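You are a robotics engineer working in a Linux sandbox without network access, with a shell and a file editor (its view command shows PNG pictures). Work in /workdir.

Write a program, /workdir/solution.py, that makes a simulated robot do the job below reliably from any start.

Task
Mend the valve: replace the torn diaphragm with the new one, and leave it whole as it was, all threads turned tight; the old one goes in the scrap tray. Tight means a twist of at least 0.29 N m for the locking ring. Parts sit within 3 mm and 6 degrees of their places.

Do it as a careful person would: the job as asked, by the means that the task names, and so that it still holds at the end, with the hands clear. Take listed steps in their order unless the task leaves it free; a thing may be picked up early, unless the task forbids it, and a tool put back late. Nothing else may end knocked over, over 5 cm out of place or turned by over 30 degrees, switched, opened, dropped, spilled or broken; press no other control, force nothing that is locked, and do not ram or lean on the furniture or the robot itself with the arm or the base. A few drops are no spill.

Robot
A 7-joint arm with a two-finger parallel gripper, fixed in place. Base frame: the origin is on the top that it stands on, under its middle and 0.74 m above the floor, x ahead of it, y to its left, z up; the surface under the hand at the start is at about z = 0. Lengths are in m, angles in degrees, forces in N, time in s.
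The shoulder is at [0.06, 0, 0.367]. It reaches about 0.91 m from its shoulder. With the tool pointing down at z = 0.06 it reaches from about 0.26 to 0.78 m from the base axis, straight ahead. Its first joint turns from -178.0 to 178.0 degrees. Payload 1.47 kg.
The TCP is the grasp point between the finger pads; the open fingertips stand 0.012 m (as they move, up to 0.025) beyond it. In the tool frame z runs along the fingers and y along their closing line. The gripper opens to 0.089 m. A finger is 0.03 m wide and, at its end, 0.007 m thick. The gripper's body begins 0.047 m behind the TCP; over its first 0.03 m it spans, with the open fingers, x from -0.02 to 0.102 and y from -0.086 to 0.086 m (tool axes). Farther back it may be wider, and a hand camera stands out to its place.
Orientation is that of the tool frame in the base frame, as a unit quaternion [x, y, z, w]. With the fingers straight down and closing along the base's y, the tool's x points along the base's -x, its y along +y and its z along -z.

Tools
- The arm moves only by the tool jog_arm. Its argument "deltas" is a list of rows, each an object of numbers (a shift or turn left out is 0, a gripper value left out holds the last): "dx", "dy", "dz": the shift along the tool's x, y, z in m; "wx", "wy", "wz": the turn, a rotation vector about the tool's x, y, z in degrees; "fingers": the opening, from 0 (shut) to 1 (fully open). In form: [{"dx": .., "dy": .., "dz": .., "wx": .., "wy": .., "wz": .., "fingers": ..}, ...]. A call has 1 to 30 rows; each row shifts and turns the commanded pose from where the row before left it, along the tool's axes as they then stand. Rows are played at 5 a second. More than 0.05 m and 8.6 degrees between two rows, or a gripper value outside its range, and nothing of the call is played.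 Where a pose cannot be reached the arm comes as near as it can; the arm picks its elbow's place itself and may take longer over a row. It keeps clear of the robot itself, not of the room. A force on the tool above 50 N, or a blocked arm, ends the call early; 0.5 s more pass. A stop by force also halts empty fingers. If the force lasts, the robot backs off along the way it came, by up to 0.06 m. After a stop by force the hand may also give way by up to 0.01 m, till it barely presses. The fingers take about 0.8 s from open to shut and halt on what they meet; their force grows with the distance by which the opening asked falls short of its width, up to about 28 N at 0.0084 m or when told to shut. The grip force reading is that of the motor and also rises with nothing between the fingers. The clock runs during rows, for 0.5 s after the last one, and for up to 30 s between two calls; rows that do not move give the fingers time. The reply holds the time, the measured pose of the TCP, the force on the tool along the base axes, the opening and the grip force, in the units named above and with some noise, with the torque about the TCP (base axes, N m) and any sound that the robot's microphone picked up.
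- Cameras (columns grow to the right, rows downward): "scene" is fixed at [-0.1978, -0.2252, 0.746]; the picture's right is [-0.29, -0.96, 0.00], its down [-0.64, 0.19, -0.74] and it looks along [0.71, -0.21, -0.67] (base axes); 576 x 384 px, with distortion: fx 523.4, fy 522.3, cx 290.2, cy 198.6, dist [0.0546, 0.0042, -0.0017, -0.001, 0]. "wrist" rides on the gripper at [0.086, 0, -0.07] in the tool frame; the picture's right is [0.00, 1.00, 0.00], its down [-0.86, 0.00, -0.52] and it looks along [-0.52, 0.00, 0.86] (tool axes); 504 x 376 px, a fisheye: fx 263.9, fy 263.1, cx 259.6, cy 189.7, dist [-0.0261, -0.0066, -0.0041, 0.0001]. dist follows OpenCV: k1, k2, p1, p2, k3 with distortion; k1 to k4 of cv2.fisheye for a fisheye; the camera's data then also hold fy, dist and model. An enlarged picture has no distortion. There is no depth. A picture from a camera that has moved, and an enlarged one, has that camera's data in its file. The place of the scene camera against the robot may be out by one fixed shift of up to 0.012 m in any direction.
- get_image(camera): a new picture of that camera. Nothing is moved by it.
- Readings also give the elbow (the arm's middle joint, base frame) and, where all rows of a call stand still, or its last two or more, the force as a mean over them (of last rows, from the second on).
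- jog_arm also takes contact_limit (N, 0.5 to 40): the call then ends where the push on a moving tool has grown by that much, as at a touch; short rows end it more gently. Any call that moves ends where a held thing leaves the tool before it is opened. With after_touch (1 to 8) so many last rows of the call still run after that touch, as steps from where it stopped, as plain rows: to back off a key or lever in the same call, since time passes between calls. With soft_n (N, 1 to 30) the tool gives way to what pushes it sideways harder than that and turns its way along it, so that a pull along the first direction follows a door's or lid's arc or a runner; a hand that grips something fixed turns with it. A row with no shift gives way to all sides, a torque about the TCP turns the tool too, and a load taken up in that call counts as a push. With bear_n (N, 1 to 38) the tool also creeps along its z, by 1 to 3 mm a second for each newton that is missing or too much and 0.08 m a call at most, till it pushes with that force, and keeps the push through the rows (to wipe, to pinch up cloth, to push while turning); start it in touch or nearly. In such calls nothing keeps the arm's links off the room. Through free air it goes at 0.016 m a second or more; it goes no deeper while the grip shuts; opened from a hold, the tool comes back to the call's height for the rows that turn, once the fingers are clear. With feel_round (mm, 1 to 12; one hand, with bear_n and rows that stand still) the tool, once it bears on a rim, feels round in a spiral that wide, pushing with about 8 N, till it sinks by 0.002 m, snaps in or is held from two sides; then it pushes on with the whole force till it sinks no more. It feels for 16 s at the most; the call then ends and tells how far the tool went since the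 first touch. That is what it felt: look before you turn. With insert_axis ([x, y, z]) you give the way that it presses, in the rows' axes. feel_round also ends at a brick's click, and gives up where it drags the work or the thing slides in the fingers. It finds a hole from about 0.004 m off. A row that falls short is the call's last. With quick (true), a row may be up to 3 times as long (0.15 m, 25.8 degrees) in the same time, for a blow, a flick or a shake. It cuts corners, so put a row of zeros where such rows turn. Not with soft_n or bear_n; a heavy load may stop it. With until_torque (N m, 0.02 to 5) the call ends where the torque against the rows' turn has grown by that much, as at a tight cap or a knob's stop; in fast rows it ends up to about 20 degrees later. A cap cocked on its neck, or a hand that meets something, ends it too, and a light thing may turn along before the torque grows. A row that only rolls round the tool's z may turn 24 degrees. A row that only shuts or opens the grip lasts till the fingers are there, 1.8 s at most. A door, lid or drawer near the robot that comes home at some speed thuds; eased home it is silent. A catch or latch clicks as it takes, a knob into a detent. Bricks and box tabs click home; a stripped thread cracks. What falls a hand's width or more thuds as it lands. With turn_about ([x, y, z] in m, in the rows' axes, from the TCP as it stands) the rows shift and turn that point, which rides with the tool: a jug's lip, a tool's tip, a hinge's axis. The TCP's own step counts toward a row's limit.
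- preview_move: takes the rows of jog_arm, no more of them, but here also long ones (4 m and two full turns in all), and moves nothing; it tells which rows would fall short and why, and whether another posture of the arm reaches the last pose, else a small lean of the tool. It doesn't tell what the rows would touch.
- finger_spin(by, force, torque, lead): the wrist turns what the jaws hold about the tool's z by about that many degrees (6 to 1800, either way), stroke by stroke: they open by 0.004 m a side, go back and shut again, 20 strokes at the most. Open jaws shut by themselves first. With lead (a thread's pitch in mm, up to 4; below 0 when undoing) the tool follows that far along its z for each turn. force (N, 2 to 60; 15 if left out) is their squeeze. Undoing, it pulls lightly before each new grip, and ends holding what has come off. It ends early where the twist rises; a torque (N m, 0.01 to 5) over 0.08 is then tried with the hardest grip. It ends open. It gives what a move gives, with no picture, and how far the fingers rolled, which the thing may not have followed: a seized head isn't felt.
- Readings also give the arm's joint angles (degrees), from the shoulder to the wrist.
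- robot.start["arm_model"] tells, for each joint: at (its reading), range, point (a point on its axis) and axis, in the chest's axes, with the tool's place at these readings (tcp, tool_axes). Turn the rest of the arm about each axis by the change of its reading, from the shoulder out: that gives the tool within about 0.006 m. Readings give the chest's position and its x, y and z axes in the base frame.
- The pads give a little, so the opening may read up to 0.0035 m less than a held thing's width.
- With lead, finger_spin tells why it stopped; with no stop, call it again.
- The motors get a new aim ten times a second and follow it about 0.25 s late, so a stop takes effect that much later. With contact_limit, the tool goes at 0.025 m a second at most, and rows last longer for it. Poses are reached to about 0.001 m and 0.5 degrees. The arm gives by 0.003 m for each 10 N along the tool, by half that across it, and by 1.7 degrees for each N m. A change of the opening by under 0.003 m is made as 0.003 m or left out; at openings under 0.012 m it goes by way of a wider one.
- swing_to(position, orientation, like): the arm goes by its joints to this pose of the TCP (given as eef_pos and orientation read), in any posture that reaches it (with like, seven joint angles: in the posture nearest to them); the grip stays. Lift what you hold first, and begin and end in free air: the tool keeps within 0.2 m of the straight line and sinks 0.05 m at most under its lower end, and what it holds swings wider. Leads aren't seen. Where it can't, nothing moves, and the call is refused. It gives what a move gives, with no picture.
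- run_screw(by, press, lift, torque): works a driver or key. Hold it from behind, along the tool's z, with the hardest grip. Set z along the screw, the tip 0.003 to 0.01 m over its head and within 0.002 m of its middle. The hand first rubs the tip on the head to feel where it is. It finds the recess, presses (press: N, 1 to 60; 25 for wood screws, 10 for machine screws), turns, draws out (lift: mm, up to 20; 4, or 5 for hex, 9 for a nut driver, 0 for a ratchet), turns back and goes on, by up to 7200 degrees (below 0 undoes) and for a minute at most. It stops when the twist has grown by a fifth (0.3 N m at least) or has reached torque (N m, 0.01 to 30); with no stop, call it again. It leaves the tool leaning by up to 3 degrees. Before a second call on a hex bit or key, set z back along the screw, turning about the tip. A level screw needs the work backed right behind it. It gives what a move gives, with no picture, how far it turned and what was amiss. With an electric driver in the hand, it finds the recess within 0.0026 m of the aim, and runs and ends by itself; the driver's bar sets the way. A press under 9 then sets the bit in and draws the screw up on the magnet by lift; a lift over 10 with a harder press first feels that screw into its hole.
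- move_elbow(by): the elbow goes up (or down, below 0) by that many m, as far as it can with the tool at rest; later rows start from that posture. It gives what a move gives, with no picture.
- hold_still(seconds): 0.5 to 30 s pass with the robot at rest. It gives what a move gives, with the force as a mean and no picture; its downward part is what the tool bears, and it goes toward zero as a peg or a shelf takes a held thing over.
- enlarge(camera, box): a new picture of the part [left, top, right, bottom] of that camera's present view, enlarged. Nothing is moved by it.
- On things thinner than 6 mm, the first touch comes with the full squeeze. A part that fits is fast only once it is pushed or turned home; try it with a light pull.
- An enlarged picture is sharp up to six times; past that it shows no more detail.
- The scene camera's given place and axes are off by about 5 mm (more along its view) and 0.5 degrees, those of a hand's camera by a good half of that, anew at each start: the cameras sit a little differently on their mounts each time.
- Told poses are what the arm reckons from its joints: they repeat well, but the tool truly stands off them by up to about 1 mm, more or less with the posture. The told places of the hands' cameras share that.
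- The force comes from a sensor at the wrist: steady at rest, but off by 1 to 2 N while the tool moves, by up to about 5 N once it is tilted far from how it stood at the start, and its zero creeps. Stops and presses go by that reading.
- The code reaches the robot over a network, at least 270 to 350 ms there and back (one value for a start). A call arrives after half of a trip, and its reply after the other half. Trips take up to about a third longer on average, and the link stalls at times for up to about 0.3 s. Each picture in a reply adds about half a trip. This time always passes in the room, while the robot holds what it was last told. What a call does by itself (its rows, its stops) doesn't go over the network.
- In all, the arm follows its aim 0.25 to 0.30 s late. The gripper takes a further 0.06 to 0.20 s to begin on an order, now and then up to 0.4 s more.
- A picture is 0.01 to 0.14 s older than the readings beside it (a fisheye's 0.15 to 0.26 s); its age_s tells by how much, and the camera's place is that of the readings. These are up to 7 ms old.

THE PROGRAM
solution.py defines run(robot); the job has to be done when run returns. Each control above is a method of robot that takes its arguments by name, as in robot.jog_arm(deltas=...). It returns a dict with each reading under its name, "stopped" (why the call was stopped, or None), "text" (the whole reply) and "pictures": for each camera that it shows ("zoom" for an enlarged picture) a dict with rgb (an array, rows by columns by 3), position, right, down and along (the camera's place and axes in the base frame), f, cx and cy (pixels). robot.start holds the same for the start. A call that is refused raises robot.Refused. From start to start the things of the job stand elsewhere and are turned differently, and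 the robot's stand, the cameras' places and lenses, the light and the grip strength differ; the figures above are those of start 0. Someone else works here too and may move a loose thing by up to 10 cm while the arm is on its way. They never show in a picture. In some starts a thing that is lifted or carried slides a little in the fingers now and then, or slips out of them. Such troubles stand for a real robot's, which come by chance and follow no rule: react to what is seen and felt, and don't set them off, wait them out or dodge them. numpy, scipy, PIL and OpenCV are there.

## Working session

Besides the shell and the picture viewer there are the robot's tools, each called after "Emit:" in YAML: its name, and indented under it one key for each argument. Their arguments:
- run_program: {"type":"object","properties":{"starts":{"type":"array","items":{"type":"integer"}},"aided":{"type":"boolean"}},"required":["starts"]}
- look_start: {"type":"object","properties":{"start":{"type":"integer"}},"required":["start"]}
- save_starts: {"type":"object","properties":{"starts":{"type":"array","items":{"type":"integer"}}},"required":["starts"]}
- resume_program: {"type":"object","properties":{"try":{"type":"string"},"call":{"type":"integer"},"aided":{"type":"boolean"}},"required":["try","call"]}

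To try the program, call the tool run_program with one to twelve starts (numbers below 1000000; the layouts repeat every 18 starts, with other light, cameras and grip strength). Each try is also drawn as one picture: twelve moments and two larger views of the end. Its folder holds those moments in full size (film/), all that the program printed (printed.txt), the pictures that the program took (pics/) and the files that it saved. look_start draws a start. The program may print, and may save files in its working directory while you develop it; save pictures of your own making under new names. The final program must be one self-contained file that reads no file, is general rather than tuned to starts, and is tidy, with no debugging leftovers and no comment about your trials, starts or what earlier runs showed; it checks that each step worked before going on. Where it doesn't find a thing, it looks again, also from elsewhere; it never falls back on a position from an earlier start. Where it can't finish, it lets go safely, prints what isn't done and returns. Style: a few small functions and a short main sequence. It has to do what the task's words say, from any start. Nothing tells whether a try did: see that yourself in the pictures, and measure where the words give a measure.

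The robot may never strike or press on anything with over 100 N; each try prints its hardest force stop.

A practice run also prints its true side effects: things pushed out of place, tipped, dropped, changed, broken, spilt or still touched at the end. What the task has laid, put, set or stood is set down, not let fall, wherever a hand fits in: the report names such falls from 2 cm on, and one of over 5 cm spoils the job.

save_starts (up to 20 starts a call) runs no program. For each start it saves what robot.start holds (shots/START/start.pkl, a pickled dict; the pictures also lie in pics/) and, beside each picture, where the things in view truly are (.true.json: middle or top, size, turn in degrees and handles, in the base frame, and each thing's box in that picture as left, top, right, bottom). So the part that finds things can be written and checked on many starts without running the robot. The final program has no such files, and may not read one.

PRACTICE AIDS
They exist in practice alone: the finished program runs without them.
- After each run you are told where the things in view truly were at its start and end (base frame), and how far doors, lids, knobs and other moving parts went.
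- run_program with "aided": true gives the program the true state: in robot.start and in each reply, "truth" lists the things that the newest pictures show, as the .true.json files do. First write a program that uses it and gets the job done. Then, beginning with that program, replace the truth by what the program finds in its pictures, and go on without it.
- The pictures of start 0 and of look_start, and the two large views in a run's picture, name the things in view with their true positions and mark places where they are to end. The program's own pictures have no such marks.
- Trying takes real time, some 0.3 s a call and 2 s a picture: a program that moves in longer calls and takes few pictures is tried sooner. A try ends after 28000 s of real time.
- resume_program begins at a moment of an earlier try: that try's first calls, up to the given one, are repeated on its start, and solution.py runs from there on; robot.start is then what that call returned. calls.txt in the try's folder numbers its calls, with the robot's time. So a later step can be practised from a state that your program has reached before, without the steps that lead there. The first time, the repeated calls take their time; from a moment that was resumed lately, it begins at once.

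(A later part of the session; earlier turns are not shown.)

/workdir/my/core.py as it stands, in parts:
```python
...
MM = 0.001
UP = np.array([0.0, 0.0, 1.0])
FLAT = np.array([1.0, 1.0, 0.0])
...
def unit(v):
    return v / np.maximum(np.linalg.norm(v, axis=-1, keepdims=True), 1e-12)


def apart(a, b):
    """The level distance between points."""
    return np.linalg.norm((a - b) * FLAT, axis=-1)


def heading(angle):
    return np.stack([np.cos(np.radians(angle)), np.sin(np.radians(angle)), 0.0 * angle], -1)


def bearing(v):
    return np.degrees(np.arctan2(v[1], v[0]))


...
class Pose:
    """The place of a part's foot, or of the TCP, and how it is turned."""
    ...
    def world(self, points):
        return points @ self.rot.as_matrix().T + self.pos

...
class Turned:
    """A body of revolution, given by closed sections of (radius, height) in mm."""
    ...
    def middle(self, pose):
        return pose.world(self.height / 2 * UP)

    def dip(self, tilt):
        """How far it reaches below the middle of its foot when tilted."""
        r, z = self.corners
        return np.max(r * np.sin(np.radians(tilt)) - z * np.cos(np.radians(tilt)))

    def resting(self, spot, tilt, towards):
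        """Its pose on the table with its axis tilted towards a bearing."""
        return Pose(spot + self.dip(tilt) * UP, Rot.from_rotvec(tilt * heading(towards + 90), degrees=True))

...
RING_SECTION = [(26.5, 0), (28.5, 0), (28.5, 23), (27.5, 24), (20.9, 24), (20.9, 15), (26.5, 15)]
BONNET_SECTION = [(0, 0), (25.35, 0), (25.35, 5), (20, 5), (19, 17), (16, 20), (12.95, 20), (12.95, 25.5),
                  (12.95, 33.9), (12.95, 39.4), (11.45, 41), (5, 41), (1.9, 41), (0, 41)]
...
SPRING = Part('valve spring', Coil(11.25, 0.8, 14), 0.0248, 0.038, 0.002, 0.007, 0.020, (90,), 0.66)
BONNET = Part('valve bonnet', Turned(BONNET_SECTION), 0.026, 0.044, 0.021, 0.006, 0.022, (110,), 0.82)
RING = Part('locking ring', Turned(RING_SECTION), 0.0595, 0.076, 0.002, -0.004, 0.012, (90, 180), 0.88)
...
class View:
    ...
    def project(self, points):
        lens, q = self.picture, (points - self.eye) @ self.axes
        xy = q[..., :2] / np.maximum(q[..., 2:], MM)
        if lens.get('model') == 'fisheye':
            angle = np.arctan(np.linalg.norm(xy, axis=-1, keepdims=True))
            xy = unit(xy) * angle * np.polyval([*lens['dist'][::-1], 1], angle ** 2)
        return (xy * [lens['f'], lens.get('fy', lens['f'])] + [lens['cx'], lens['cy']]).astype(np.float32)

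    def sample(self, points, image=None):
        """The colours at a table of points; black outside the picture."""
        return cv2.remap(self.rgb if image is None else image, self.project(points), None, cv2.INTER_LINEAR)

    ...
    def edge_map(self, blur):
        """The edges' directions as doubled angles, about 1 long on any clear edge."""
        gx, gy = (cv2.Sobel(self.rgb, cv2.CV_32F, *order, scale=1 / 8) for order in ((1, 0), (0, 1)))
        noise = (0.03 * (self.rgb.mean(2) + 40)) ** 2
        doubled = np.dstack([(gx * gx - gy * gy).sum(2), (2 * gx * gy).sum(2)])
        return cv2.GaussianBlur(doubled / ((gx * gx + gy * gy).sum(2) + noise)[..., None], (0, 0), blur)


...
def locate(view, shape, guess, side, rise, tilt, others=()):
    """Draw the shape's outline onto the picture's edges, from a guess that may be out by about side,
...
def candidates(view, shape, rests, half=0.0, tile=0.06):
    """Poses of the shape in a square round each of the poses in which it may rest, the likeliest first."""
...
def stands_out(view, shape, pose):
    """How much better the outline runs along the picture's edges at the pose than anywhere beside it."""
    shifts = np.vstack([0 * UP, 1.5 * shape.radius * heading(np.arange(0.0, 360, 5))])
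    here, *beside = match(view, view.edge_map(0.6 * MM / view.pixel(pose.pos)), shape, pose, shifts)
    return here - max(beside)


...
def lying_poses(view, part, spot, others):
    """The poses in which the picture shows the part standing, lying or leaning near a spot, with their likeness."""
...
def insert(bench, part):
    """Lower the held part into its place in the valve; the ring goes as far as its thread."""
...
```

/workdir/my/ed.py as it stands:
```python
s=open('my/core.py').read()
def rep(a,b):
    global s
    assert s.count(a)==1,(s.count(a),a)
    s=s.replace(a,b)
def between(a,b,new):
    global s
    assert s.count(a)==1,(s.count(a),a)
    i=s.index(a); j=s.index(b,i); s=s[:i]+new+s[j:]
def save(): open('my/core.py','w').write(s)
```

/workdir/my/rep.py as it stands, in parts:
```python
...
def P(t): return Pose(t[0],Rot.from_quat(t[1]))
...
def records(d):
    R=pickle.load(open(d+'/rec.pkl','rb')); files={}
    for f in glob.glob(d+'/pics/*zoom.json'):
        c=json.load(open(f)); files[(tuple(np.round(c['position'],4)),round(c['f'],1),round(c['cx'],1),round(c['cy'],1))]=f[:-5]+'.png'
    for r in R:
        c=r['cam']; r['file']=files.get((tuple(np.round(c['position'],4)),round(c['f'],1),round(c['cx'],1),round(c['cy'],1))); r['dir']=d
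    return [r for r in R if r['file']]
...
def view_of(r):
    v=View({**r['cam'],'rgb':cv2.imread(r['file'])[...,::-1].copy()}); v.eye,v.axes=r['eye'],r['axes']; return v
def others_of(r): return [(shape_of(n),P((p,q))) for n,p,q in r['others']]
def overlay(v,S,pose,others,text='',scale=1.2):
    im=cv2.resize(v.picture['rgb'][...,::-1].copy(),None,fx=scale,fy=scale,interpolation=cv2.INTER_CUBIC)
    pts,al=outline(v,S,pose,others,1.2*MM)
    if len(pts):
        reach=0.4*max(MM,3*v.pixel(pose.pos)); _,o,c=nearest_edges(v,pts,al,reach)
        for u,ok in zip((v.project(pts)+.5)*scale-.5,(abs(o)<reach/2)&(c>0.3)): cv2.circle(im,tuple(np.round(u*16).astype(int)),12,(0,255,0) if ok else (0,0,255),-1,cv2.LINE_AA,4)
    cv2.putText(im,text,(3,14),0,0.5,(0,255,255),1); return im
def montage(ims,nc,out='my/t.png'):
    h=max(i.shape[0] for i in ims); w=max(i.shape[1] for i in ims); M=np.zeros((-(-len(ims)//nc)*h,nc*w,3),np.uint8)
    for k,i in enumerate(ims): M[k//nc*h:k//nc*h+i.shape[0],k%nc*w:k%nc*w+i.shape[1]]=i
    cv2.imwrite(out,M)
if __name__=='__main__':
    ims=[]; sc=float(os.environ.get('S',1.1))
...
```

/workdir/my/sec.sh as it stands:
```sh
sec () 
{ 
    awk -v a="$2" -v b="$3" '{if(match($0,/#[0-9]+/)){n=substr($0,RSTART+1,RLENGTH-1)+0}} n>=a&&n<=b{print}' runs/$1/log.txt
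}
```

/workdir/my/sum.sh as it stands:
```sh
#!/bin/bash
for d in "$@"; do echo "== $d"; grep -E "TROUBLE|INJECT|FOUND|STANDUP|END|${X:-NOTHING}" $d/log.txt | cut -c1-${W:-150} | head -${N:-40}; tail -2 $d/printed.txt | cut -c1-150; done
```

Emit:
run_program:
  starts: [212,213,214,215,216,217,218,219,220,221,222,223]
  aided: true

```text
start 212: the program ran to its end; ended at 716 s after 416 calls; force stops 0; side effects: none; picture: runs/047_start212/film.png
truly, at the start (base frame, m): new diaphragm middle [0.362, -0.36, 0.011], turned -131.0 degrees; valve bonnet middle [0.41, -0.198, 0.093], turned -45.0 degrees; locking ring middle [0.41, -0.198, 0.074], turned -45.0 degrees; valve scrap top [0.563, -0.305, 0.004], turned 52.0 degrees
truly, at the end (base frame, m): valve bonnet middle [0.411, -0.199, 0.093], turned -45.0 degrees; locking ring middle [0.41, -0.198, 0.074], turned -72.0 degrees; torn diaphragm middle [0.565, -0.302, 0.015], turned -45.0 degrees; valve scrap top [0.564, -0.305, 0.004], turned 52.0 degrees; scrap tray middle [0.564, -0.305, 0.012], turned 52.0 degrees; leaflet middle [0.654, -0.085, 0.133], turned -41.0 degrees
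The valve is mended.

start 213: the program ran to its end; ended at 730 s after 446 calls; force stops 0; side effects: none; picture: runs/047_start213/film.png
truly, at the start (base frame, m): new diaphragm middle [0.445, -0.517, 0.011], turned -124.0 degrees; valve bonnet middle [0.445, -0.304, 0.093], turned -45.0 degrees; locking ring middle [0.445, -0.304, 0.074], turned -45.0 degrees; valve scrap top [0.658, -0.446, 0.004], turned -45.0 degrees
truly, at the end (base frame, m): valve bonnet middle [0.445, -0.304, 0.093], turned -45.0 degrees; locking ring middle [0.445, -0.304, 0.074], turned -74.0 degrees; torn diaphragm middle [0.634, -0.436, 0.015], turned -45.0 degrees; valve scrap top [0.658, -0.446, 0.004], turned -45.0 degrees; leaflet middle [0.526, -0.031, 0.133], turned -49.0 degrees; scrap tray middle [0.658, -0.446, 0.012], turned -45.0 degrees
The valve is mended.

start 214: the program ran to its end; ended at 736 s after 447 calls; force stops 0; side effects: none; picture: runs/047_start214/film.png
truly, at the start (base frame, m): new diaphragm middle [0.493, -0.37, 0.011], turned -64.0 degrees; valve bonnet middle [0.375, -0.375, 0.093], turned -45.0 degrees; locking ring middle [0.375, -0.375, 0.074], turned -45.0 degrees; valve scrap top [0.587, -0.516, 0.004], turned -45.0 degrees
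truly, at the end (base frame, m): valve bonnet middle [0.375, -0.375, 0.093], turned -45.0 degrees; locking ring middle [0.375, -0.375, 0.074], turned -75.0 degrees; torn diaphragm middle [0.566, -0.507, 0.015], turned -45.0 degrees; valve scrap top [0.587, -0.516, 0.004], turned -45.0 degrees; leaflet middle [0.509, -0.169, 0.133], turned -45.0 degrees; scrap tray middle [0.587, -0.516, 0.012], turned -45.0 degrees
The valve is mended.

start 215: the program ran to its end; ended at 724 s after 427 calls; force stops 0; side effects: none; picture: runs/047_start215/film.png
truly, at the start (base frame, m): new diaphragm middle [0.525, -0.422, 0.011], turned -169.0 degrees; valve bonnet middle [0.481, -0.269, 0.093], turned -45.0 degrees; locking ring middle [0.481, -0.269, 0.074], turned -45.0 degrees; valve scrap top [0.636, -0.49, 0.004], turned 24.0 degrees; leaflet middle [0.567, -0.025, 0.133], turned -58.0 degrees
truly, at the end (base frame, m): valve bonnet middle [0.481, -0.269, 0.093], turned -45.0 degrees; locking ring middle [0.481, -0.269, 0.074], turned -76.0 degrees; torn diaphragm middle [0.61, -0.487, 0.015], turned -45.0 degrees; valve scrap top [0.636, -0.49, 0.004], turned 24.0 degrees; leaflet middle [0.567, -0.025, 0.133], turned -58.0 degrees; scrap tray middle [0.636, -0.49, 0.012], turned 24.0 degrees
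The valve is mended.

start 216: the program ran to its end; ended at 711 s after 435 calls; force stops 0; side effects: none; picture: runs/047_start216/film.png
truly, at the start (base frame, m): new diaphragm middle [0.406, -0.434, 0.011], turned 89.0 degrees; valve bonnet middle [0.375, -0.233, 0.093], turned -45.0 degrees; locking ring middle [0.375, -0.233, 0.074], turned -45.0 degrees; valve scrap top [0.587, -0.375, 0.004], turned -45.0 degrees
truly, at the end (base frame, m): valve bonnet middle [0.375, -0.233, 0.093], turned -45.0 degrees; locking ring middle [0.375, -0.233, 0.074], turned -75.0 degrees; torn diaphragm middle [0.589, -0.374, 0.015], turned -45.0 degrees; valve scrap top [0.587, -0.375, 0.004], turned -45.0 degrees; leaflet middle [0.631, -0.126, 0.133], turned -34.0 degrees; scrap tray middle [0.587, -0.375, 0.012], turned -45.0 degrees
The valve is mended.

start 217: the program ran to its end; ended at 745 s after 450 calls; force stops 0; side effects: none; picture: runs/047_start217/film.png
truly, at the start (base frame, m): new diaphragm middle [0.45, -0.329, 0.011], turned 84.0 degrees; valve bonnet middle [0.481, -0.198, 0.093], turned -45.0 degrees; locking ring middle [0.481, -0.198, 0.074], turned -45.0 degrees; valve scrap top [0.625, -0.417, 0.004], turned -50.0 degrees
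truly, at the end (base frame, m): valve bonnet middle [0.481, -0.198, 0.093], turned -45.0 degrees; locking ring middle [0.481, -0.198, 0.074], turned -72.0 degrees; torn diaphragm middle [0.618, -0.416, 0.015], turned -45.0 degrees; valve scrap top [0.625, -0.418, 0.004], turned -50.0 degrees; leaflet middle [0.722, -0.112, 0.133], turned -36.0 degrees; scrap tray middle [0.625, -0.418, 0.012], turned -50.0 degrees
The valve is mended.

start 218: the program ran to its end; ended at 824 s after 469 calls; force stops 0; side effects: none; picture: runs/047_start218/film.png
truly, at the start (base frame, m): new diaphragm middle [0.271, -0.383, 0.011], turned 173.0 degrees; valve bonnet middle [0.375, -0.304, 0.093], turned -45.0 degrees; locking ring middle [0.375, -0.304, 0.074], turned -45.0 degrees; valve scrap top [0.556, -0.521, 0.004], turned 119.0 degrees; leaflet middle [0.482, -0.086, 0.133], turned -42.0 degrees; scrap tray middle [0.556, -0.521, 0.012], turned 119.0 degrees
truly, at the end (base frame, m): valve bonnet middle [0.375, -0.305, 0.093], turned -48.0 degrees; locking ring middle [0.375, -0.304, 0.074], turned -76.0 degrees; torn diaphragm middle [0.55, -0.503, 0.015], turned -45.0 degrees; valve scrap top [0.556, -0.521, 0.004], turned 119.0 degrees; leaflet middle [0.482, -0.086, 0.133], turned -42.0 degrees; scrap tray middle [0.556, -0.521, 0.012], turned 119.0 degrees
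The valve is mended.

start 219: the program ran to its end; ended at 716 s after 422 calls; force stops 0; side effects: none; picture: runs/047_start219/film.png
truly, at the start (base frame, m): new diaphragm middle [0.319, -0.234, 0.011], turned -110.0 degrees; valve bonnet middle [0.375, -0.163, 0.093], turned -45.0 degrees; locking ring middle [0.375, -0.163, 0.074], turned -45.0 degrees; valve scrap top [0.487, -0.381, 0.004], turned -160.0 degrees; scrap tray middle [0.487, -0.381, 0.012], turned -160.0 degrees; leaflet middle [0.529, -0.051, 0.133], turned -39.0 degrees
truly, at the end (base frame, m): valve bonnet middle [0.375, -0.162, 0.093], turned -45.0 degrees; locking ring middle [0.375, -0.163, 0.074], turned -76.0 degrees; torn diaphragm middle [0.491, -0.378, 0.015], turned -43.0 degrees; valve scrap top [0.487, -0.381, 0.004], turned -160.0 degrees; leaflet middle [0.529, -0.051, 0.133], turned -39.0 degrees; scrap tray middle [0.487, -0.381, 0.012], turned -160.0 degrees
The valve is mended.

start 220: the program ran to its end; ended at 715 s after 443 calls; force stops 0; side effects: none; picture: runs/047_start220/film.png
truly, at the start (base frame, m): new diaphragm middle [0.499, -0.553, 0.011], turned -130.0 degrees; valve bonnet middle [0.481, -0.269, 0.093], turned -45.0 degrees; locking ring middle [0.481, -0.269, 0.074], turned -45.0 degrees; valve scrap top [0.693, -0.41, 0.004], turned -45.0 degrees
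truly, at the end (base frame, m): valve bonnet middle [0.481, -0.268, 0.093], turned -49.0 degrees; locking ring middle [0.481, -0.269, 0.074], turned -76.0 degrees; torn diaphragm middle [0.67, -0.398, 0.015], turned -46.0 degrees; valve scrap top [0.693, -0.41, 0.004], turned -45.0 degrees; leaflet middle [0.703, -0.122, 0.133], turned -47.0 degrees; scrap tray middle [0.693, -0.41, 0.012], turned -45.0 degrees
The valve is mended.

start 221: the program ran to its end; ended at 1629 s after 463 calls; force stops 0; side effects: none; picture: runs/047_start221/film.png
truly, at the start (base frame, m): new diaphragm middle [0.54, -0.448, 0.011], turned -155.0 degrees; valve bonnet middle [0.481, -0.269, 0.093], turned -45.0 degrees; locking ring middle [0.481, -0.269, 0.074], turned -45.0 degrees; valve scrap top [0.693, -0.41, 0.004], turned -45.0 degrees; leaflet middle [0.687, -0.086, 0.133], turned -50.0 degrees; scrap tray middle [0.693, -0.41, 0.012], turned -45.0 degrees
truly, at the end (base frame, m): 
Trying again, as the valve bonnet slipped out of the fingers.
Trying again, as the valve bonnet cannot be found.
Trying again, as the valve bonnet cannot be found.
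Stopped, as the valve bonnet cannot be found. Not done: park the valve bonnet, park the valve spring, park the support plate, scrap the torn diaphragm, fit the new diaphragm, fit the support plate, fit the valve spring, fit the valve bonnet, fit the locking ring.

start 222: the program ran to its end; ended at 840 s after 492 calls; force stops 0; side effects: none; picture: runs/047_start222/film.png
truly, at the start (base frame, m): new diaphragm middle [0.442, -0.396, 0.011], turned 119.0 degrees; valve bonnet middle [0.445, -0.233, 0.093], turned -45.0 degrees; locking ring middle [0.445, -0.233, 0.074], turned -45.0 degrees; valve scrap top [0.601, -0.361, 0.004], turned 143.0 degrees; leaflet middle [0.617, -0.043, 0.133], turned -32.0 degrees; scrap tray middle [0.601, -0.361, 0.012], turned 143.0 degrees
truly, at the end (base frame, m): valve bonnet middle [0.445, -0.234, 0.093], turned -46.0 degrees; locking ring middle [0.445, -0.233, 0.074], turned -74.0 degrees; torn diaphragm middle [0.604, -0.358, 0.015], turned -45.0 degrees; valve scrap top [0.601, -0.361, 0.004], turned 143.0 degrees; leaflet middle [0.617, -0.043, 0.133], turned -32.0 degrees; scrap tray middle [0.601, -0.361, 0.012], turned 143.0 degrees
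Trying again, as the support plate slipped out of the fingers.
Trying again, as the valve spring slipped out of the fingers.
The valve is mended.

start 223: the program ran to its end; ended at 731 s after 428 calls; force stops 0; side effects: none; picture: runs/047_start223/film.png
truly, at the start (base frame, m): new diaphragm middle [0.52, -0.428, 0.011], turned -96.0 degrees; valve bonnet middle [0.41, -0.198, 0.093], turned -45.0 degrees; locking ring middle [0.41, -0.198, 0.074], turned -45.0 degrees; valve scrap top [0.622, -0.34, 0.004], turned -45.0 degrees
truly, at the end (base frame, m): valve bonnet middle [0.41, -0.198, 0.093], turned -45.0 degrees; locking ring middle [0.41, -0.198, 0.074], turned -75.0 degrees; torn diaphragm middle [0.624, -0.338, 0.015], turned -45.0 degrees; valve scrap top [0.623, -0.34, 0.004], turned -45.0 degrees; leaflet middle [0.477, 0.023, 0.133], turned -35.0 degrees; scrap tray middle [0.623, -0.34, 0.012], turned -45.0 degrees
The valve is mended.
```

```bash
cd /workdir; my/sum.sh runs/047_start22[12] runs/047_start218; . my/sec.sh; n=$(grep -m1 TROUBLE runs/047_start221/log.txt | cut -d' ' -f2); sec 047_start221 $((n-8)) $((n+8)) | grep -v "SEE.*lying" | cut -c1-230; grep -E "MOVED valve bonnet|NOTE" runs/047_start221/log.txt | cut -c1-250 | head
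```

```text
== runs/047_start221
TROUBLE 124 the valve bonnet slipped out of the fingers
TROUBLE 239 the valve bonnet cannot be found
NOTFOUND valve bonnet 239  true [-159.7 191.8 27.0] 161
TROUBLE 352 the valve bonnet cannot be found
NOTFOUND valve bonnet 352  true [-159.7 191.8 27.0] 161
TROUBLE 463 the valve bonnet cannot be found
NOTFOUND valve bonnet 463  true [-159.7 191.8 27.0] 161
END 463
Trying again, as the valve bonnet cannot be found.
Stopped, as the valve bonnet cannot be found. Not done: park the valve bonnet, park the valve spring, park the support plate, scrap the torn diaphragm
== runs/047_start222
TROUBLE 173 the support plate slipped out of the fingers
FOUND support plate 184 [476.1 -477.0 0.7] tilt 0 bearing 45 err [0.1 -1.0 0.7] true [-143.4 -197.2 7.0] 0
TROUBLE 325 the valve spring slipped out of the fingers
FOUND valve spring 336 [322.0 -439.0 -1.1] tilt 0 bearing -168 err [1.0 -1.0 -1.1] true [-230.8 -63.7 7.0] 0
FOUND valve bonnet 379 [223.3 -357.0 0.2] tilt 0 bearing 36 err [0.4 -2.0 -0.3] true [-245.9 63.9 21.0] 0
END 492
Trying again, as the valve spring slipped out of the fingers.
The valve is mended.
== runs/047_start218
FOUND valve bonnet 346 [360.6 -454.8 0.2] tilt 0 bearing 44 err [0.6 0.3 -0.3] true [-113.8 -100.4 21.0] 0
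END 469
The valve is mended.
   #116 t221.1 1  p[481.5 -267.7 151.0] w44.4 F[0.1, 0.0, -0.1] M0.0 J[-34, 20, 2, 121, -1, 37, 107]  
   #117 t223.7 9 contact_limit=3 p[481.3 -268.1 117.9] w44.4 F[-0.2, -0.1, 0.2] M0.0 J[-36, 25, 4, 121, -3, 33, 108]  
   #118 t225.1 zoom seconds=0.5 p[481.3 -268.0 118.0] w44.4 F[0.0, -0.1, 0.3] M0.0 J[-36, 25, 4, 121, -3, 33, 108]  
  SEE #119 valve bonnet reach_round<reach_round share 0.81 at [481.4 -268.0 71.8] tilt 0.1 dguess [0.2 -0.2 -0.2] err [0.4 1.0 -0.7] ttilt 0
   #120 t226.7 1  p[481.2 -269.1 119.3] w44.4 F[-0.1, 0.1, 0.1] M0.0 J[-36, 25, 4, 121, -3, 33, 108]  
   #121 t227.7 1  p[481.3 -268.0 119.2] w44.4 F[0.1, 0.1, 0.1] M-0.01 J[-36, 25, 4, 121, -3, 33, 108]  
   #122 t229.2 1  p[481.3 -268.2 118.3] w26.0 F[0.0, -0.1, 0.1] M0.0 J[-36, 25, 4, 121, -3, 33, 108]  
   #123 t232.0 4  p[481.3 -268.0 150.4] w26.0 F[-0.1, 0.2, -0.8] M-0.01 J[-36, 21, 3, 121, -2, 37, 108]  
   #124 t234.5 9  p[240.8 -282.9 150.4] w0.0 F[0.1, -0.2, -0.2] M-0.01 J[-49, -4, -8, 156, -1, 28, 82] STOP NOTE heard: thud | stopped in row 9: the held thing left the tool; the commanded pose is now the measured one
TROUBLE 124 the valve bonnet slipped out of the fingers
   #125 t236.0 1  p[240.8 -283.1 150.4] w16.1 F[0.2, -0.1, -0.1] M-0.01 J[-49, -4, -8, 156, -1, 28, 82]  
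SEARCH valve bonnet 125
   #126 t237.4 3  p[240.8 -282.8 200.1] w16.1 F[-0.2, -0.1, 0.1] M-0.01 J[-49, -13, -7, 154, -3, 39, 83]  
   #127 t239.6 7  p[240.9 -283.2 339.8] w16.1 F[-0.2, -0.1, -0.2] M-0.01 J[-49, -26, -6, 140, -3, 66, 84]  
   #128 t240.9 zoom seconds=0.5 p[240.9 -283.3 339.8] w16.1 F[-0.2, -0.3, 0.0] M-0.01 J[-49, -26, -6, 140, -3, 66, 84]  
   #130 t242.9 zoom seconds=0.5 p[240.9 -283.3 339.8] w16.1 F[0.0, -0.2, -0.1] M-0.01 J[-49, -26, -6, 140, -3, 66, 84]  
  LIKE valve bonnet 131 [246.8 -228.9 0.0] 1.06 tilt 148 err [10.4 2.2 -3.2]
  RECOG valve bonnet 131 [246.8 -228.9 0.0] true -> 1.06 tilt 148 err [10.4 2.2 -3.2]
   #132 t257.2 5  p[301.9 -169.4 340.4] w16.1 F[-0.1, 0.1, -0.1] M0.0 J[-42, -35, 6, 146, 3, 69, 100]  
   #124 t234.5 9  p[240.8 -282.9 150.4] w0.0 F[0.1, -0.2, -0.2] M-0.01 J[-49, -4, -8, 156, -1, 28, 82] STOP NOTE heard: thud | stopped in row 9: the held thing left the tool; the commanded pose is now the measured one
```

View /workdir/runs/047_start221/film.png

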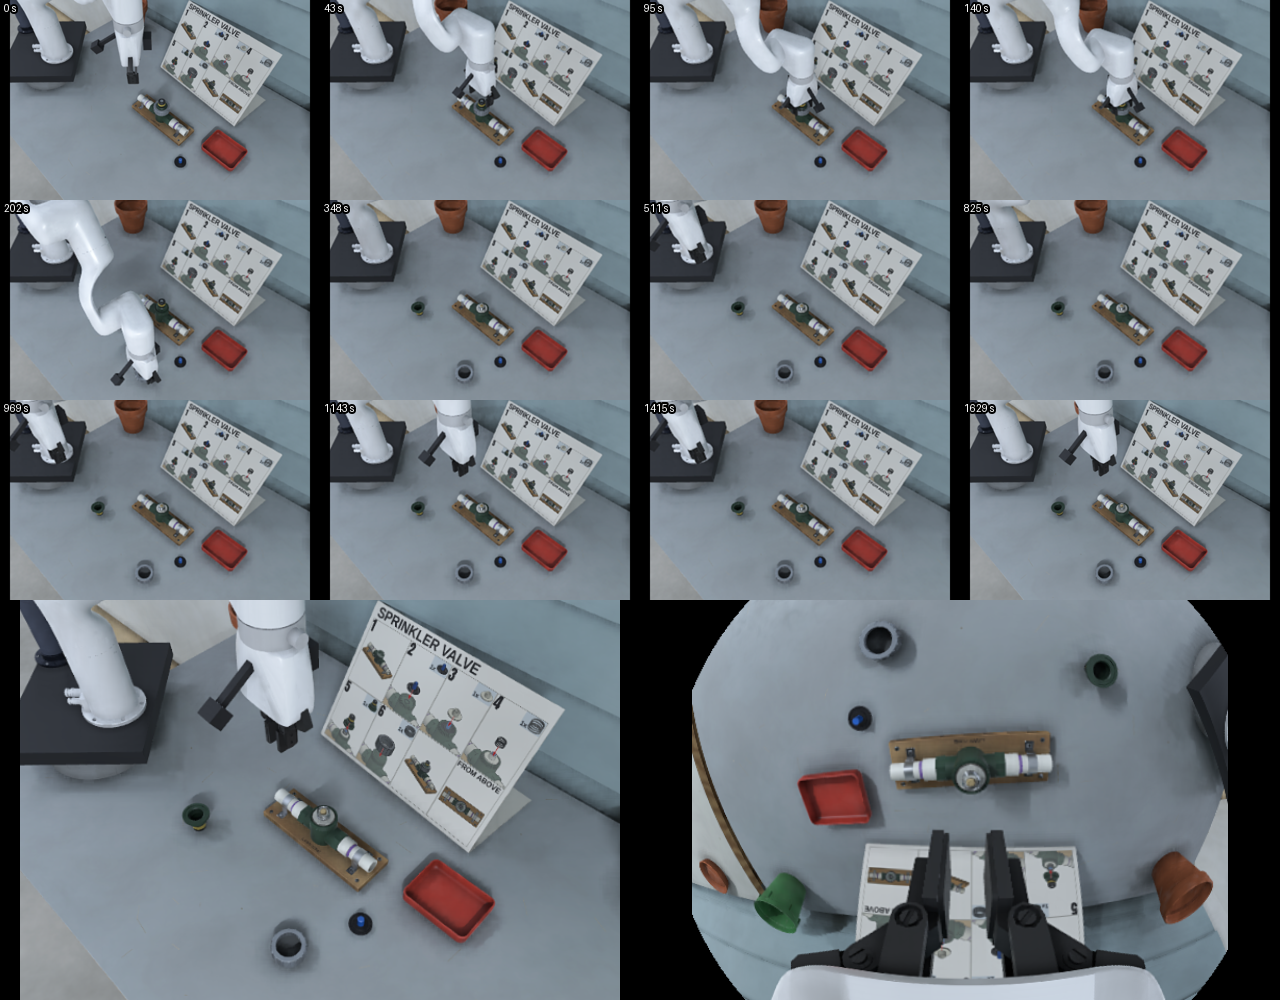

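```bash
cd /workdir; grep -E "RECOG.*true" runs/047_start221/log.txt | head -14; python3 - <<'E'
import sys; sys.path.insert(0,'my')
from rep import *
import collections
ims=[]
R=records('runs/047_start221'); G=collections.defaultdict(list)
for r in R:
    if r['name']=='valve bonnet' and r['who'][0].startswith('lying') and r['truth'] and apart(r['spot'],np.array(r['truth']['centre']))<0.05: G[r['n']].append(r)
for n,rs in list(G.items())[:6]:
    v=view_of(rs[0]); r=max(rs,key=lambda r:r['share']+stands_out(v,BONNET.shape,P(r['pose'])));  p=P(r['pose'])
    im=overlay(v,BONNET.shape,p,others_of(r),f"{n} {r['share']:.2f} t{p.tilt:.0f}",1.6); h,w=im.shape[:2]; c=(v.project(np.array(r['truth']['centre']))*1.6).astype(int); ims.append(im[max(c[1]-230,0):c[1]+230,max(c[0]-230,0):c[0]+230])
print(r['truth'])
montage(ims,3)
E
```

```text
  RECOG valve bonnet 131 [246.8 -228.9 0.0] true -> 1.06 tilt 148 err [10.4 2.2 -3.2]
  RECOG valve bonnet 134 [245.4 -225.8 0.0] true -> 1.40 tilt 175 err [6.8 -5.6 -5.9]
  RECOG valve bonnet 173 [231.0 -241.3 0.0] true -> 0.86 tilt 167 err [5.7 -9.7 -5.4]
  RECOG valve bonnet 176 [240.7 -237.7 0.0] true -> 0.78 tilt 163 err [8.5 -1.6 -4.8]
  RECOG valve bonnet 186 [247.7 -239.0 0.0] true -> 0.73 tilt 172 err [6.5 -4.5 -5.5]
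  RECOG valve bonnet 189 [241.5 -232.5 0.0] true -> 1.00 tilt 141 err [14.1 0.5 -1.8]
  RECOG valve bonnet 206 [245.9 -229.4 0.0] true none
  RECOG valve bonnet 244 [248.8 -228.9 0.0] true -> 1.04 tilt 148 err [10.5 1.8 -3.3]
  RECOG valve bonnet 247 [245.5 -226.2 0.0] true -> 1.41 tilt 176 err [6.5 -4.9 -5.7]
  RECOG valve bonnet 286 [229.0 -241.3 0.0] true -> 0.86 tilt 166 err [5.6 -9.8 -5.4]
  RECOG valve bonnet 289 [240.6 -237.8 0.0] true -> 0.71 tilt 165 err [7.7 -2.0 -5.4]
  RECOG valve bonnet 299 [247.7 -239.0 0.0] true -> 0.87 tilt 173 err [6.4 -4.4 -5.6]
  RECOG valve bonnet 302 [241.4 -232.4 0.0] true -> 1.01 tilt 141 err [13.7 0.4 -1.4]
  RECOG valve bonnet 319 [245.9 -229.4 0.0] true none
{'name': 'valve bonnet', 'centre': [0.235, -0.228, 0.027], 'size': [0.051, 0.051, 0.041], 'yaw': 121.0, 'tilt': 161, 'foot_top_z': [-0.002, 0.056]}
```

View /workdir/my/t.png

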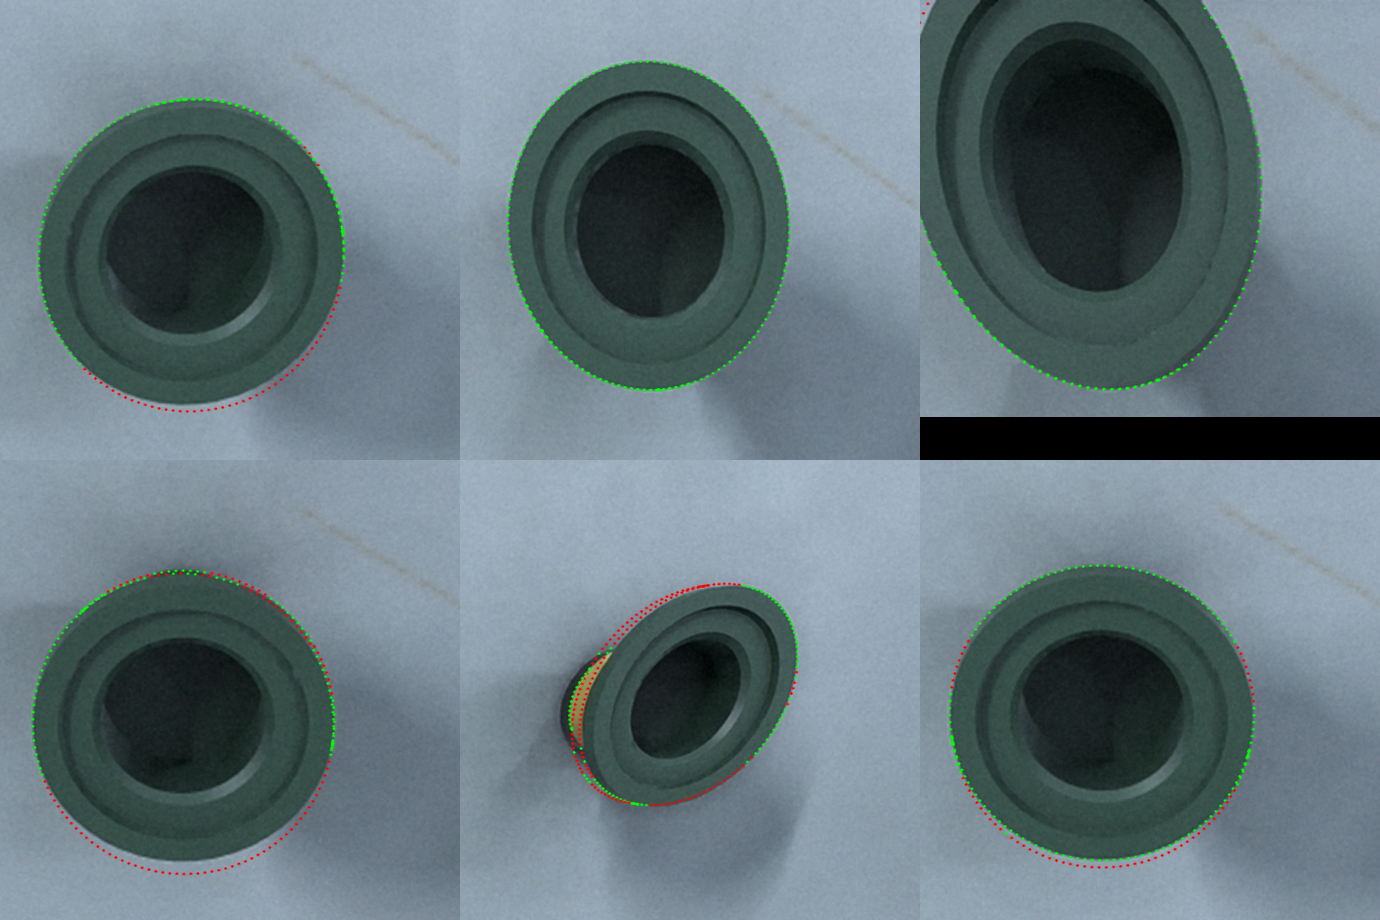

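```bash
cd /workdir; export OMP_NUM_THREADS=1 OPENBLAS_NUM_THREADS=1; cat > /tmp/bon.py <<'E'
import sys; sys.path.insert(0,'my')
from rep import *
import collections
from scipy.optimize import minimize
R=records('runs/047_start221'); G=collections.defaultdict(list)
for r in R:
    if r['name']=='valve bonnet' and r['who'][0].startswith('lying') and r['truth'] and apart(r['spot'],np.array(r['truth']['centre']))<0.05: G[r['n']].append(r)
RS=[rs[0] for rs in list(G.values())[:7]]; V=[view_of(r) for r in RS]; c=np.array(RS[0]['truth']['centre'])
if __name__=='__main__':
  A=np.arange(0.,360,4); out=heading(A); al=np.cross(UP,out)
  def pose(x): return Pose(c+x[:3]*MM,Rot.from_rotvec(x[3]*heading(np.float64(x[4]+90)),degrees=True))*Pose(-0.0205*UP)
  def circ(p,r,z,EM):
    s=[]
    for v,em in zip(V,EM):
        pts=p.world(r*MM*out+z*MM*UP); a=p.rot.apply(al); u,w=unit(v.project(pts+MM*a)-v.project(pts)).T
        s.append((v.sample(pts[None],em)[0]*np.c_[w*w-u*u,-2*u*w]).sum(1).mean())
    return np.mean(s)
  EM=[v.edge_map(5) for v in V]
  best=min((minimize(lambda x:-circ(pose(x),25.35,0,EM)-circ(pose(x),20.5,0,EM),[0,0,0,161,b],method='Nelder-Mead',options=dict(initial_simplex=np.array([0,0,0,161,b])+np.vstack([np.zeros(5),np.diag([2,2,2,4,15])]),maxfev=300)) for b in range(0,360,45)),key=lambda r:r.fun); x=best.x
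  EM=[v.edge_map(1.5) for v in V]
  x=minimize(lambda x:-circ(pose(x),25.35,0,EM)-circ(pose(x),x[5],0,EM),[*x,20.5],method='Nelder-Mead',options=dict(initial_simplex=np.r_[x,20.5]+np.vstack([np.zeros(6),np.diag([1,1,1,2,5,.3])]))).x
  print(x.round(1)); p=pose(x); EM=[v.edge_map(0.7) for v in V]
  rr,zz=np.arange(9,27,0.2),np.arange(-3,8,0.4); M=np.array([[circ(p,r,z,EM) for r in rr] for z in zz],np.float32)
  pk=(M==cv2.dilate(M,np.ones((5,5))))&(M>0.2)
  for i,j in zip(*np.nonzero(pk)): print(round(rr[j],1),round(zz[i],1),M[i,j].round(2))
E
python3 /tmp/bon.py; grep -h "valve bonnet" runs/0[234]*/log.txt | grep -E "^(NOT)?FOUND" | awk '{print $NF}' | sort -n | uniq -c | tr '\n' ';'
```

```text
[  6.3  -5.7  -6.9 182.1 190.6  20.9]
19.6 -0.2 0.44
21.0 -0.2 0.59
25.4 0.6 0.66
15.2 1.4 0.53
13.8 3.4 0.64
17.6 7.8 0.29
     42 0;      1 5;      3 87;      7 109;     16 110;      3 161;
```

```bash
cd /workdir; export OMP_NUM_THREADS=1 OPENBLAS_NUM_THREADS=1; python3 - <<'E'
exec(open('my/ed.py').read())
between('BONNET_SECTION = ','BODY = ','''BONNET_SECTION = [(0, 15), (13.8, 15), (13.8, 3), (15.2, 1.6), (20.2, 1.6), (21, 0), (25.35, 0), (25.35, 5), (20, 5),
                  (19, 17), (16, 20), (12.95, 20), (12.95, 25.5), (12.95, 33.9), (12.95, 39.4), (11.45, 41), (5, 41),
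                  (1.9, 41), (0, 41)]
''')
rep("0.022, (110,), 0.82)","0.022, (110, 180), 0.82)")
save()
E
awk 'length>120' my/core.py; python3 - <<'E'
import sys; sys.path.insert(0,'/tmp'); sys.path.insert(0,'my')
from bon import *
import core_v7
print(core_v7.BONNET.shape.topples,BONNET.shape.topples,BONNET.shape.waist)
for r,v in zip(RS,V):
    f=lying_poses(v,BONNET,r['spot'],[]); print(r['n'],[(round(float(f[p]),2),round(p.tilt),fmt(BONNET.shape.middle(p))) for p in sorted(f,key=f.get)[::-1][:2]])
for d in ['runs/040_start181','runs/039_start190','runs/039_start187']:
    G=collections.defaultdict(list)
    for r in records(d):
        if r['name']=='valve bonnet' and r['who'][0].startswith('lying') and r['truth'] and apart(r['spot'],np.array(r['truth']['centre']))<0.12: G[r['n']].append(r)
    for n,rs in list(G.items())[:4]:
        r=rs[0]; v=view_of(r)
        for m in (core_v7,sys.modules['core']):
            f=m.lying_poses(v,m.BONNET,r['spot'],[]); print(d[-3:],n,r['truth']['tilt'],[(round(float(f[p]),2),round(p.tilt)) for p in sorted(f,key=f.get)[::-1][:2]],end='   ')
        print()
E
```

```text
59.64902473177719 54.977382250441806 0.0025
131 [(1.22, 180, '[240.7 -233.7 21.0]'), (0.78, 173, '[241.1 -231.8 21.2]')]
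134 [(1.35, 180, '[240.2 -233.6 21.3]'), (1.07, 175, '[241.7 -234.0 21.9]')]
173 [(1.04, 179, '[239.8 -233.8 21.3]'), (0.73, 176, '[240.7 -234.1 21.5]')]
176 [(1.14, 180, '[240.8 -234.3 21.1]'), (0.89, 179, '[240.5 -234.1 21.8]')]
186 [(1.28, 180, '[241.9 -232.8 21.0]')]
189 [(1.16, 180, '[240.6 -234.2 20.4]')]
244 [(1.2, 180, '[240.7 -234.2 20.9]'), (0.73, 173, '[241.0 -232.1 21.2]')]
181 394 0 [(1.32, 0), (0.63, 150)]   181 394 0 [(1.32, 0)]   
181 397 0 [(1.28, 0), (0.62, 161)]   181 397 0 [(1.28, 0)]   
181 426 110 [(1.18, 110), (1.01, 110)]   181 426 110 [(1.06, 110)]   
181 429 110 [(0.81, 110), (0.66, 110)]   181 429 110 [(0.75, 109)]   
190 694 110 [(1.27, 110), (1.1, 110)]   190 694 110 [(1.11, 110)]   
190 697 110 [(1.01, 110), (0.7, 111)]   190 697 110 []   
190 719 0 [(1.19, 0), (0.65, 164)]   190 719 0 [(1.19, 0)]   
190 722 0 [(1.3, 0), (0.64, 159)]   190 722 0 [(1.3, 0)]   
187 135 0 [(1.28, 176), (1.14, 167)]   187 135 0 [(1.36, 180), (1.15, 178)]   
187 138 0 [(0.93, 160), (0.92, 160)]   187 138 0 [(1.14, 180), (0.63, 164)]   
187 160 110 [(1.2, 110), (1.01, 110)]   187 160 110 [(1.07, 110)]   
187 163 110 [(1.11, 110), (0.92, 110)]   187 163 110 [(1.03, 109)]   
```

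```bash
cd /workdir; export OMP_NUM_THREADS=1 OPENBLAS_NUM_THREADS=1; cat > /tmp/bon2.py <<'E'
import sys; sys.path.insert(0,'/tmp'); sys.path.insert(0,'my')
from bon import *
import core, multiprocessing
core.LEANING=()
top=BONNET_SECTION[6:]
VAR=[[(0,0)],[(0,15),(13.8,3)],[(0,15),(13.8,3),(21,0)],[(0,3),(21,0)]]
C=[(r,180) for r in RS]
for d in sorted(glob.glob('runs/03[0-9]*')+glob.glob('runs/040*')):
    if not os.path.exists(d+'/rec.pkl') or 'STANDUP valve bonnet' not in open(d+'/log.txt').read(): continue
    G=collections.defaultdict(list)
    for r in records(d):
        if r['name']=='valve bonnet' and r['who'][0].startswith('lying') and r['truth'] and 100<r['truth']['tilt']<120 and apart(P(r['pose']).pos,np.array(r['truth']['centre']))<0.03: r['spot']=np.array(r['truth']['centre'])*FLAT+[0.0053,0.0071,0] if r.get('spot') is None else r['spot']; G[r['n']].append(r)
    C+=[(rs[0],110) for rs in list(G.values())[:2]]
def job(c):
    r,t=c; v=view_of(r); o=f"{r['dir'][5:]} {r['n']} {t}"
    for var in VAR:
        BONNET.shape=Turned(var+top); f=lying_poses(v,BONNET,r['spot'],[]); p=max(f,key=f.get,default=None); o+=f' | {f[p]:.2f} {p.tilt:.0f}' if p else ' | ---- ---'
    return o
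cv2.setNumThreads(1)
print('\n'.join(multiprocessing.Pool(2).map(job,C,1)))
E
timeout 550 python3 /tmp/bon2.py
```

```text
047_start221 131 180 | 1.54 180 | 1.44 180 | 1.44 180 | 1.50 180
047_start221 134 180 | 1.61 180 | 1.41 176 | 1.47 177 | 1.59 179
047_start221 173 180 | 1.06 170 | 1.10 171 | 1.13 179 | 1.07 179
047_start221 176 180 | 1.40 180 | 1.33 180 | 1.36 180 | 1.40 180
047_start221 186 180 | 1.39 180 | 1.37 180 | 1.37 180 | 1.41 180
047_start221 189 180 | 1.49 180 | 1.41 180 | 1.42 180 | 1.47 180
047_start221 244 180 | 1.54 180 | 1.44 180 | 1.44 180 | 1.50 180
034_start169 846 110 | 1.13 110 | 0.98 109 | 1.09 110 | 1.16 110
034_start169 890 110 | 1.05 110 | 1.05 110 | 1.05 110 | 1.05 110
034_start170 1158 110 | 0.89 110 | 0.89 110 | 0.89 110 | 0.89 110
034_start170 1161 110 | 1.21 110 | 1.17 110 | 1.13 110 | 1.17 110
036_start175 845 110 | 1.27 110 | 1.22 110 | 1.17 110 | 1.22 110
036_start175 848 110 | 1.02 110 | 1.01 110 | 0.96 111 | 0.96 111
036_start176 193 110 | ---- --- | 0.66 109 | 1.16 110 | 1.17 110
036_start176 196 110 | 1.19 110 | 1.13 110 | 1.13 110 | 1.18 110
036_start177 154 110 | 1.25 110 | 1.20 110 | 1.15 110 | 1.19 110
036_start177 157 110 | 1.15 110 | 1.12 110 | 1.08 110 | 1.11 110
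036_start178 118 110 | 1.07 109 | 1.06 109 | 1.15 110 | 1.21 110
036_start178 121 110 | 1.29 110 | 1.22 110 | 1.18 110 | 1.23 110
039_start187 160 110 | 1.20 110 | 1.14 110 | 1.16 110 | 1.22 110
039_start187 163 110 | 1.11 110 | 0.99 109 | 1.11 110 | 1.16 110
039_start190 694 110 | 1.27 110 | 1.18 110 | 1.16 110 | 1.21 110
039_start190 697 110 | 1.01 110 | 1.01 110 | ---- --- | ---- ---
040_start181 426 110 | 1.18 110 | 1.16 110 | 1.12 110 | 1.15 110
040_start181 429 110 | 0.66 110 | 0.65 110 | 0.71 110 | 0.70 110
```

```bash
cd /workdir; export OMP_NUM_THREADS=1 OPENBLAS_NUM_THREADS=1; python3 - <<'E'
exec(open('my/ed.py').read())
between('BONNET_SECTION = ','BODY = ','''BONNET_SECTION = [(0, 3), (21, 0), (25.35, 0), (25.35, 5), (20, 5), (19, 17), (16, 20), (12.95, 20), (12.95, 25.5),
                  (12.95, 33.9), (12.95, 39.4), (11.45, 41), (5, 41), (1.9, 41), (0, 41)]
''')
save()
E
python3 - <<'E'
import sys; sys.path.insert(0,'my')
from rep import *
ims=[];S=BONNET.shape
for d,n in (('runs/039_start190',697),('runs/040_start181',429),('runs/034_start170',1158)):
    r=next(r for r in records(d) if r['n']==n); v=view_of(r); spot=r.get('spot'); spot=np.array(r['truth']['centre'])*FLAT if spot is None else spot
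    for g in candidates(v,S,[S.resting(spot,110,t) for t in np.arange(0.,360,15)],tile=0.084)[:3]:
        p,sh=locate(v,S,g,2*MM,2*MM,8); p2,sh2=locate(v,S,p,MM,MM,8); t=f"@{bearing(g.axis):.0f}>{bearing(p.axis):.0f} t{p.tilt:.0f} {sh:.2f} {stands_out(v,S,p):.2f} low {1e3*(p.pos[2]-S.dip(p.tilt)):.1f}"
        print(d,t,f'again {sh2:.2f} @{bearing(p2.axis):.0f} low {1e3*(p2.pos[2]-S.dip(p2.tilt)):.1f}'); ims.append(overlay(v,S,p,[],t,0.8))
montage(ims,3)
E
```

```text
runs/039_start190 @180>179 t107 0.24 0.16 low 1.1 again 0.33 @177 low 1.4
runs/039_start190 @-165>-165 t109 0.13 0.08 low -0.3 again 0.13 @-165 low -0.4
runs/039_start190 @45>45 t111 0.09 0.06 low -0.2 again 0.10 @45 low -0.5
runs/040_start181 @150>147 t110 0.34 0.36 low -0.4 again 0.62 @144 low -0.2
runs/040_start181 @135>137 t110 0.19 0.17 low -0.2 again 0.29 @141 low -0.3
runs/040_start181 @30>30 t110 0.09 0.08 low -0.1 again 0.10 @31 low -0.1
runs/034_start170 @-105>-101 t110 0.52 0.37 low -0.8 again 0.53 @-101 low -0.9
runs/034_start170 @-135>-135 t109 0.14 0.00 low -0.1 again 0.14 @-135 low -0.2
runs/034_start170 @60>59 t111 0.14 0.09 low -1.0 again 0.14 @59 low -1.1
```

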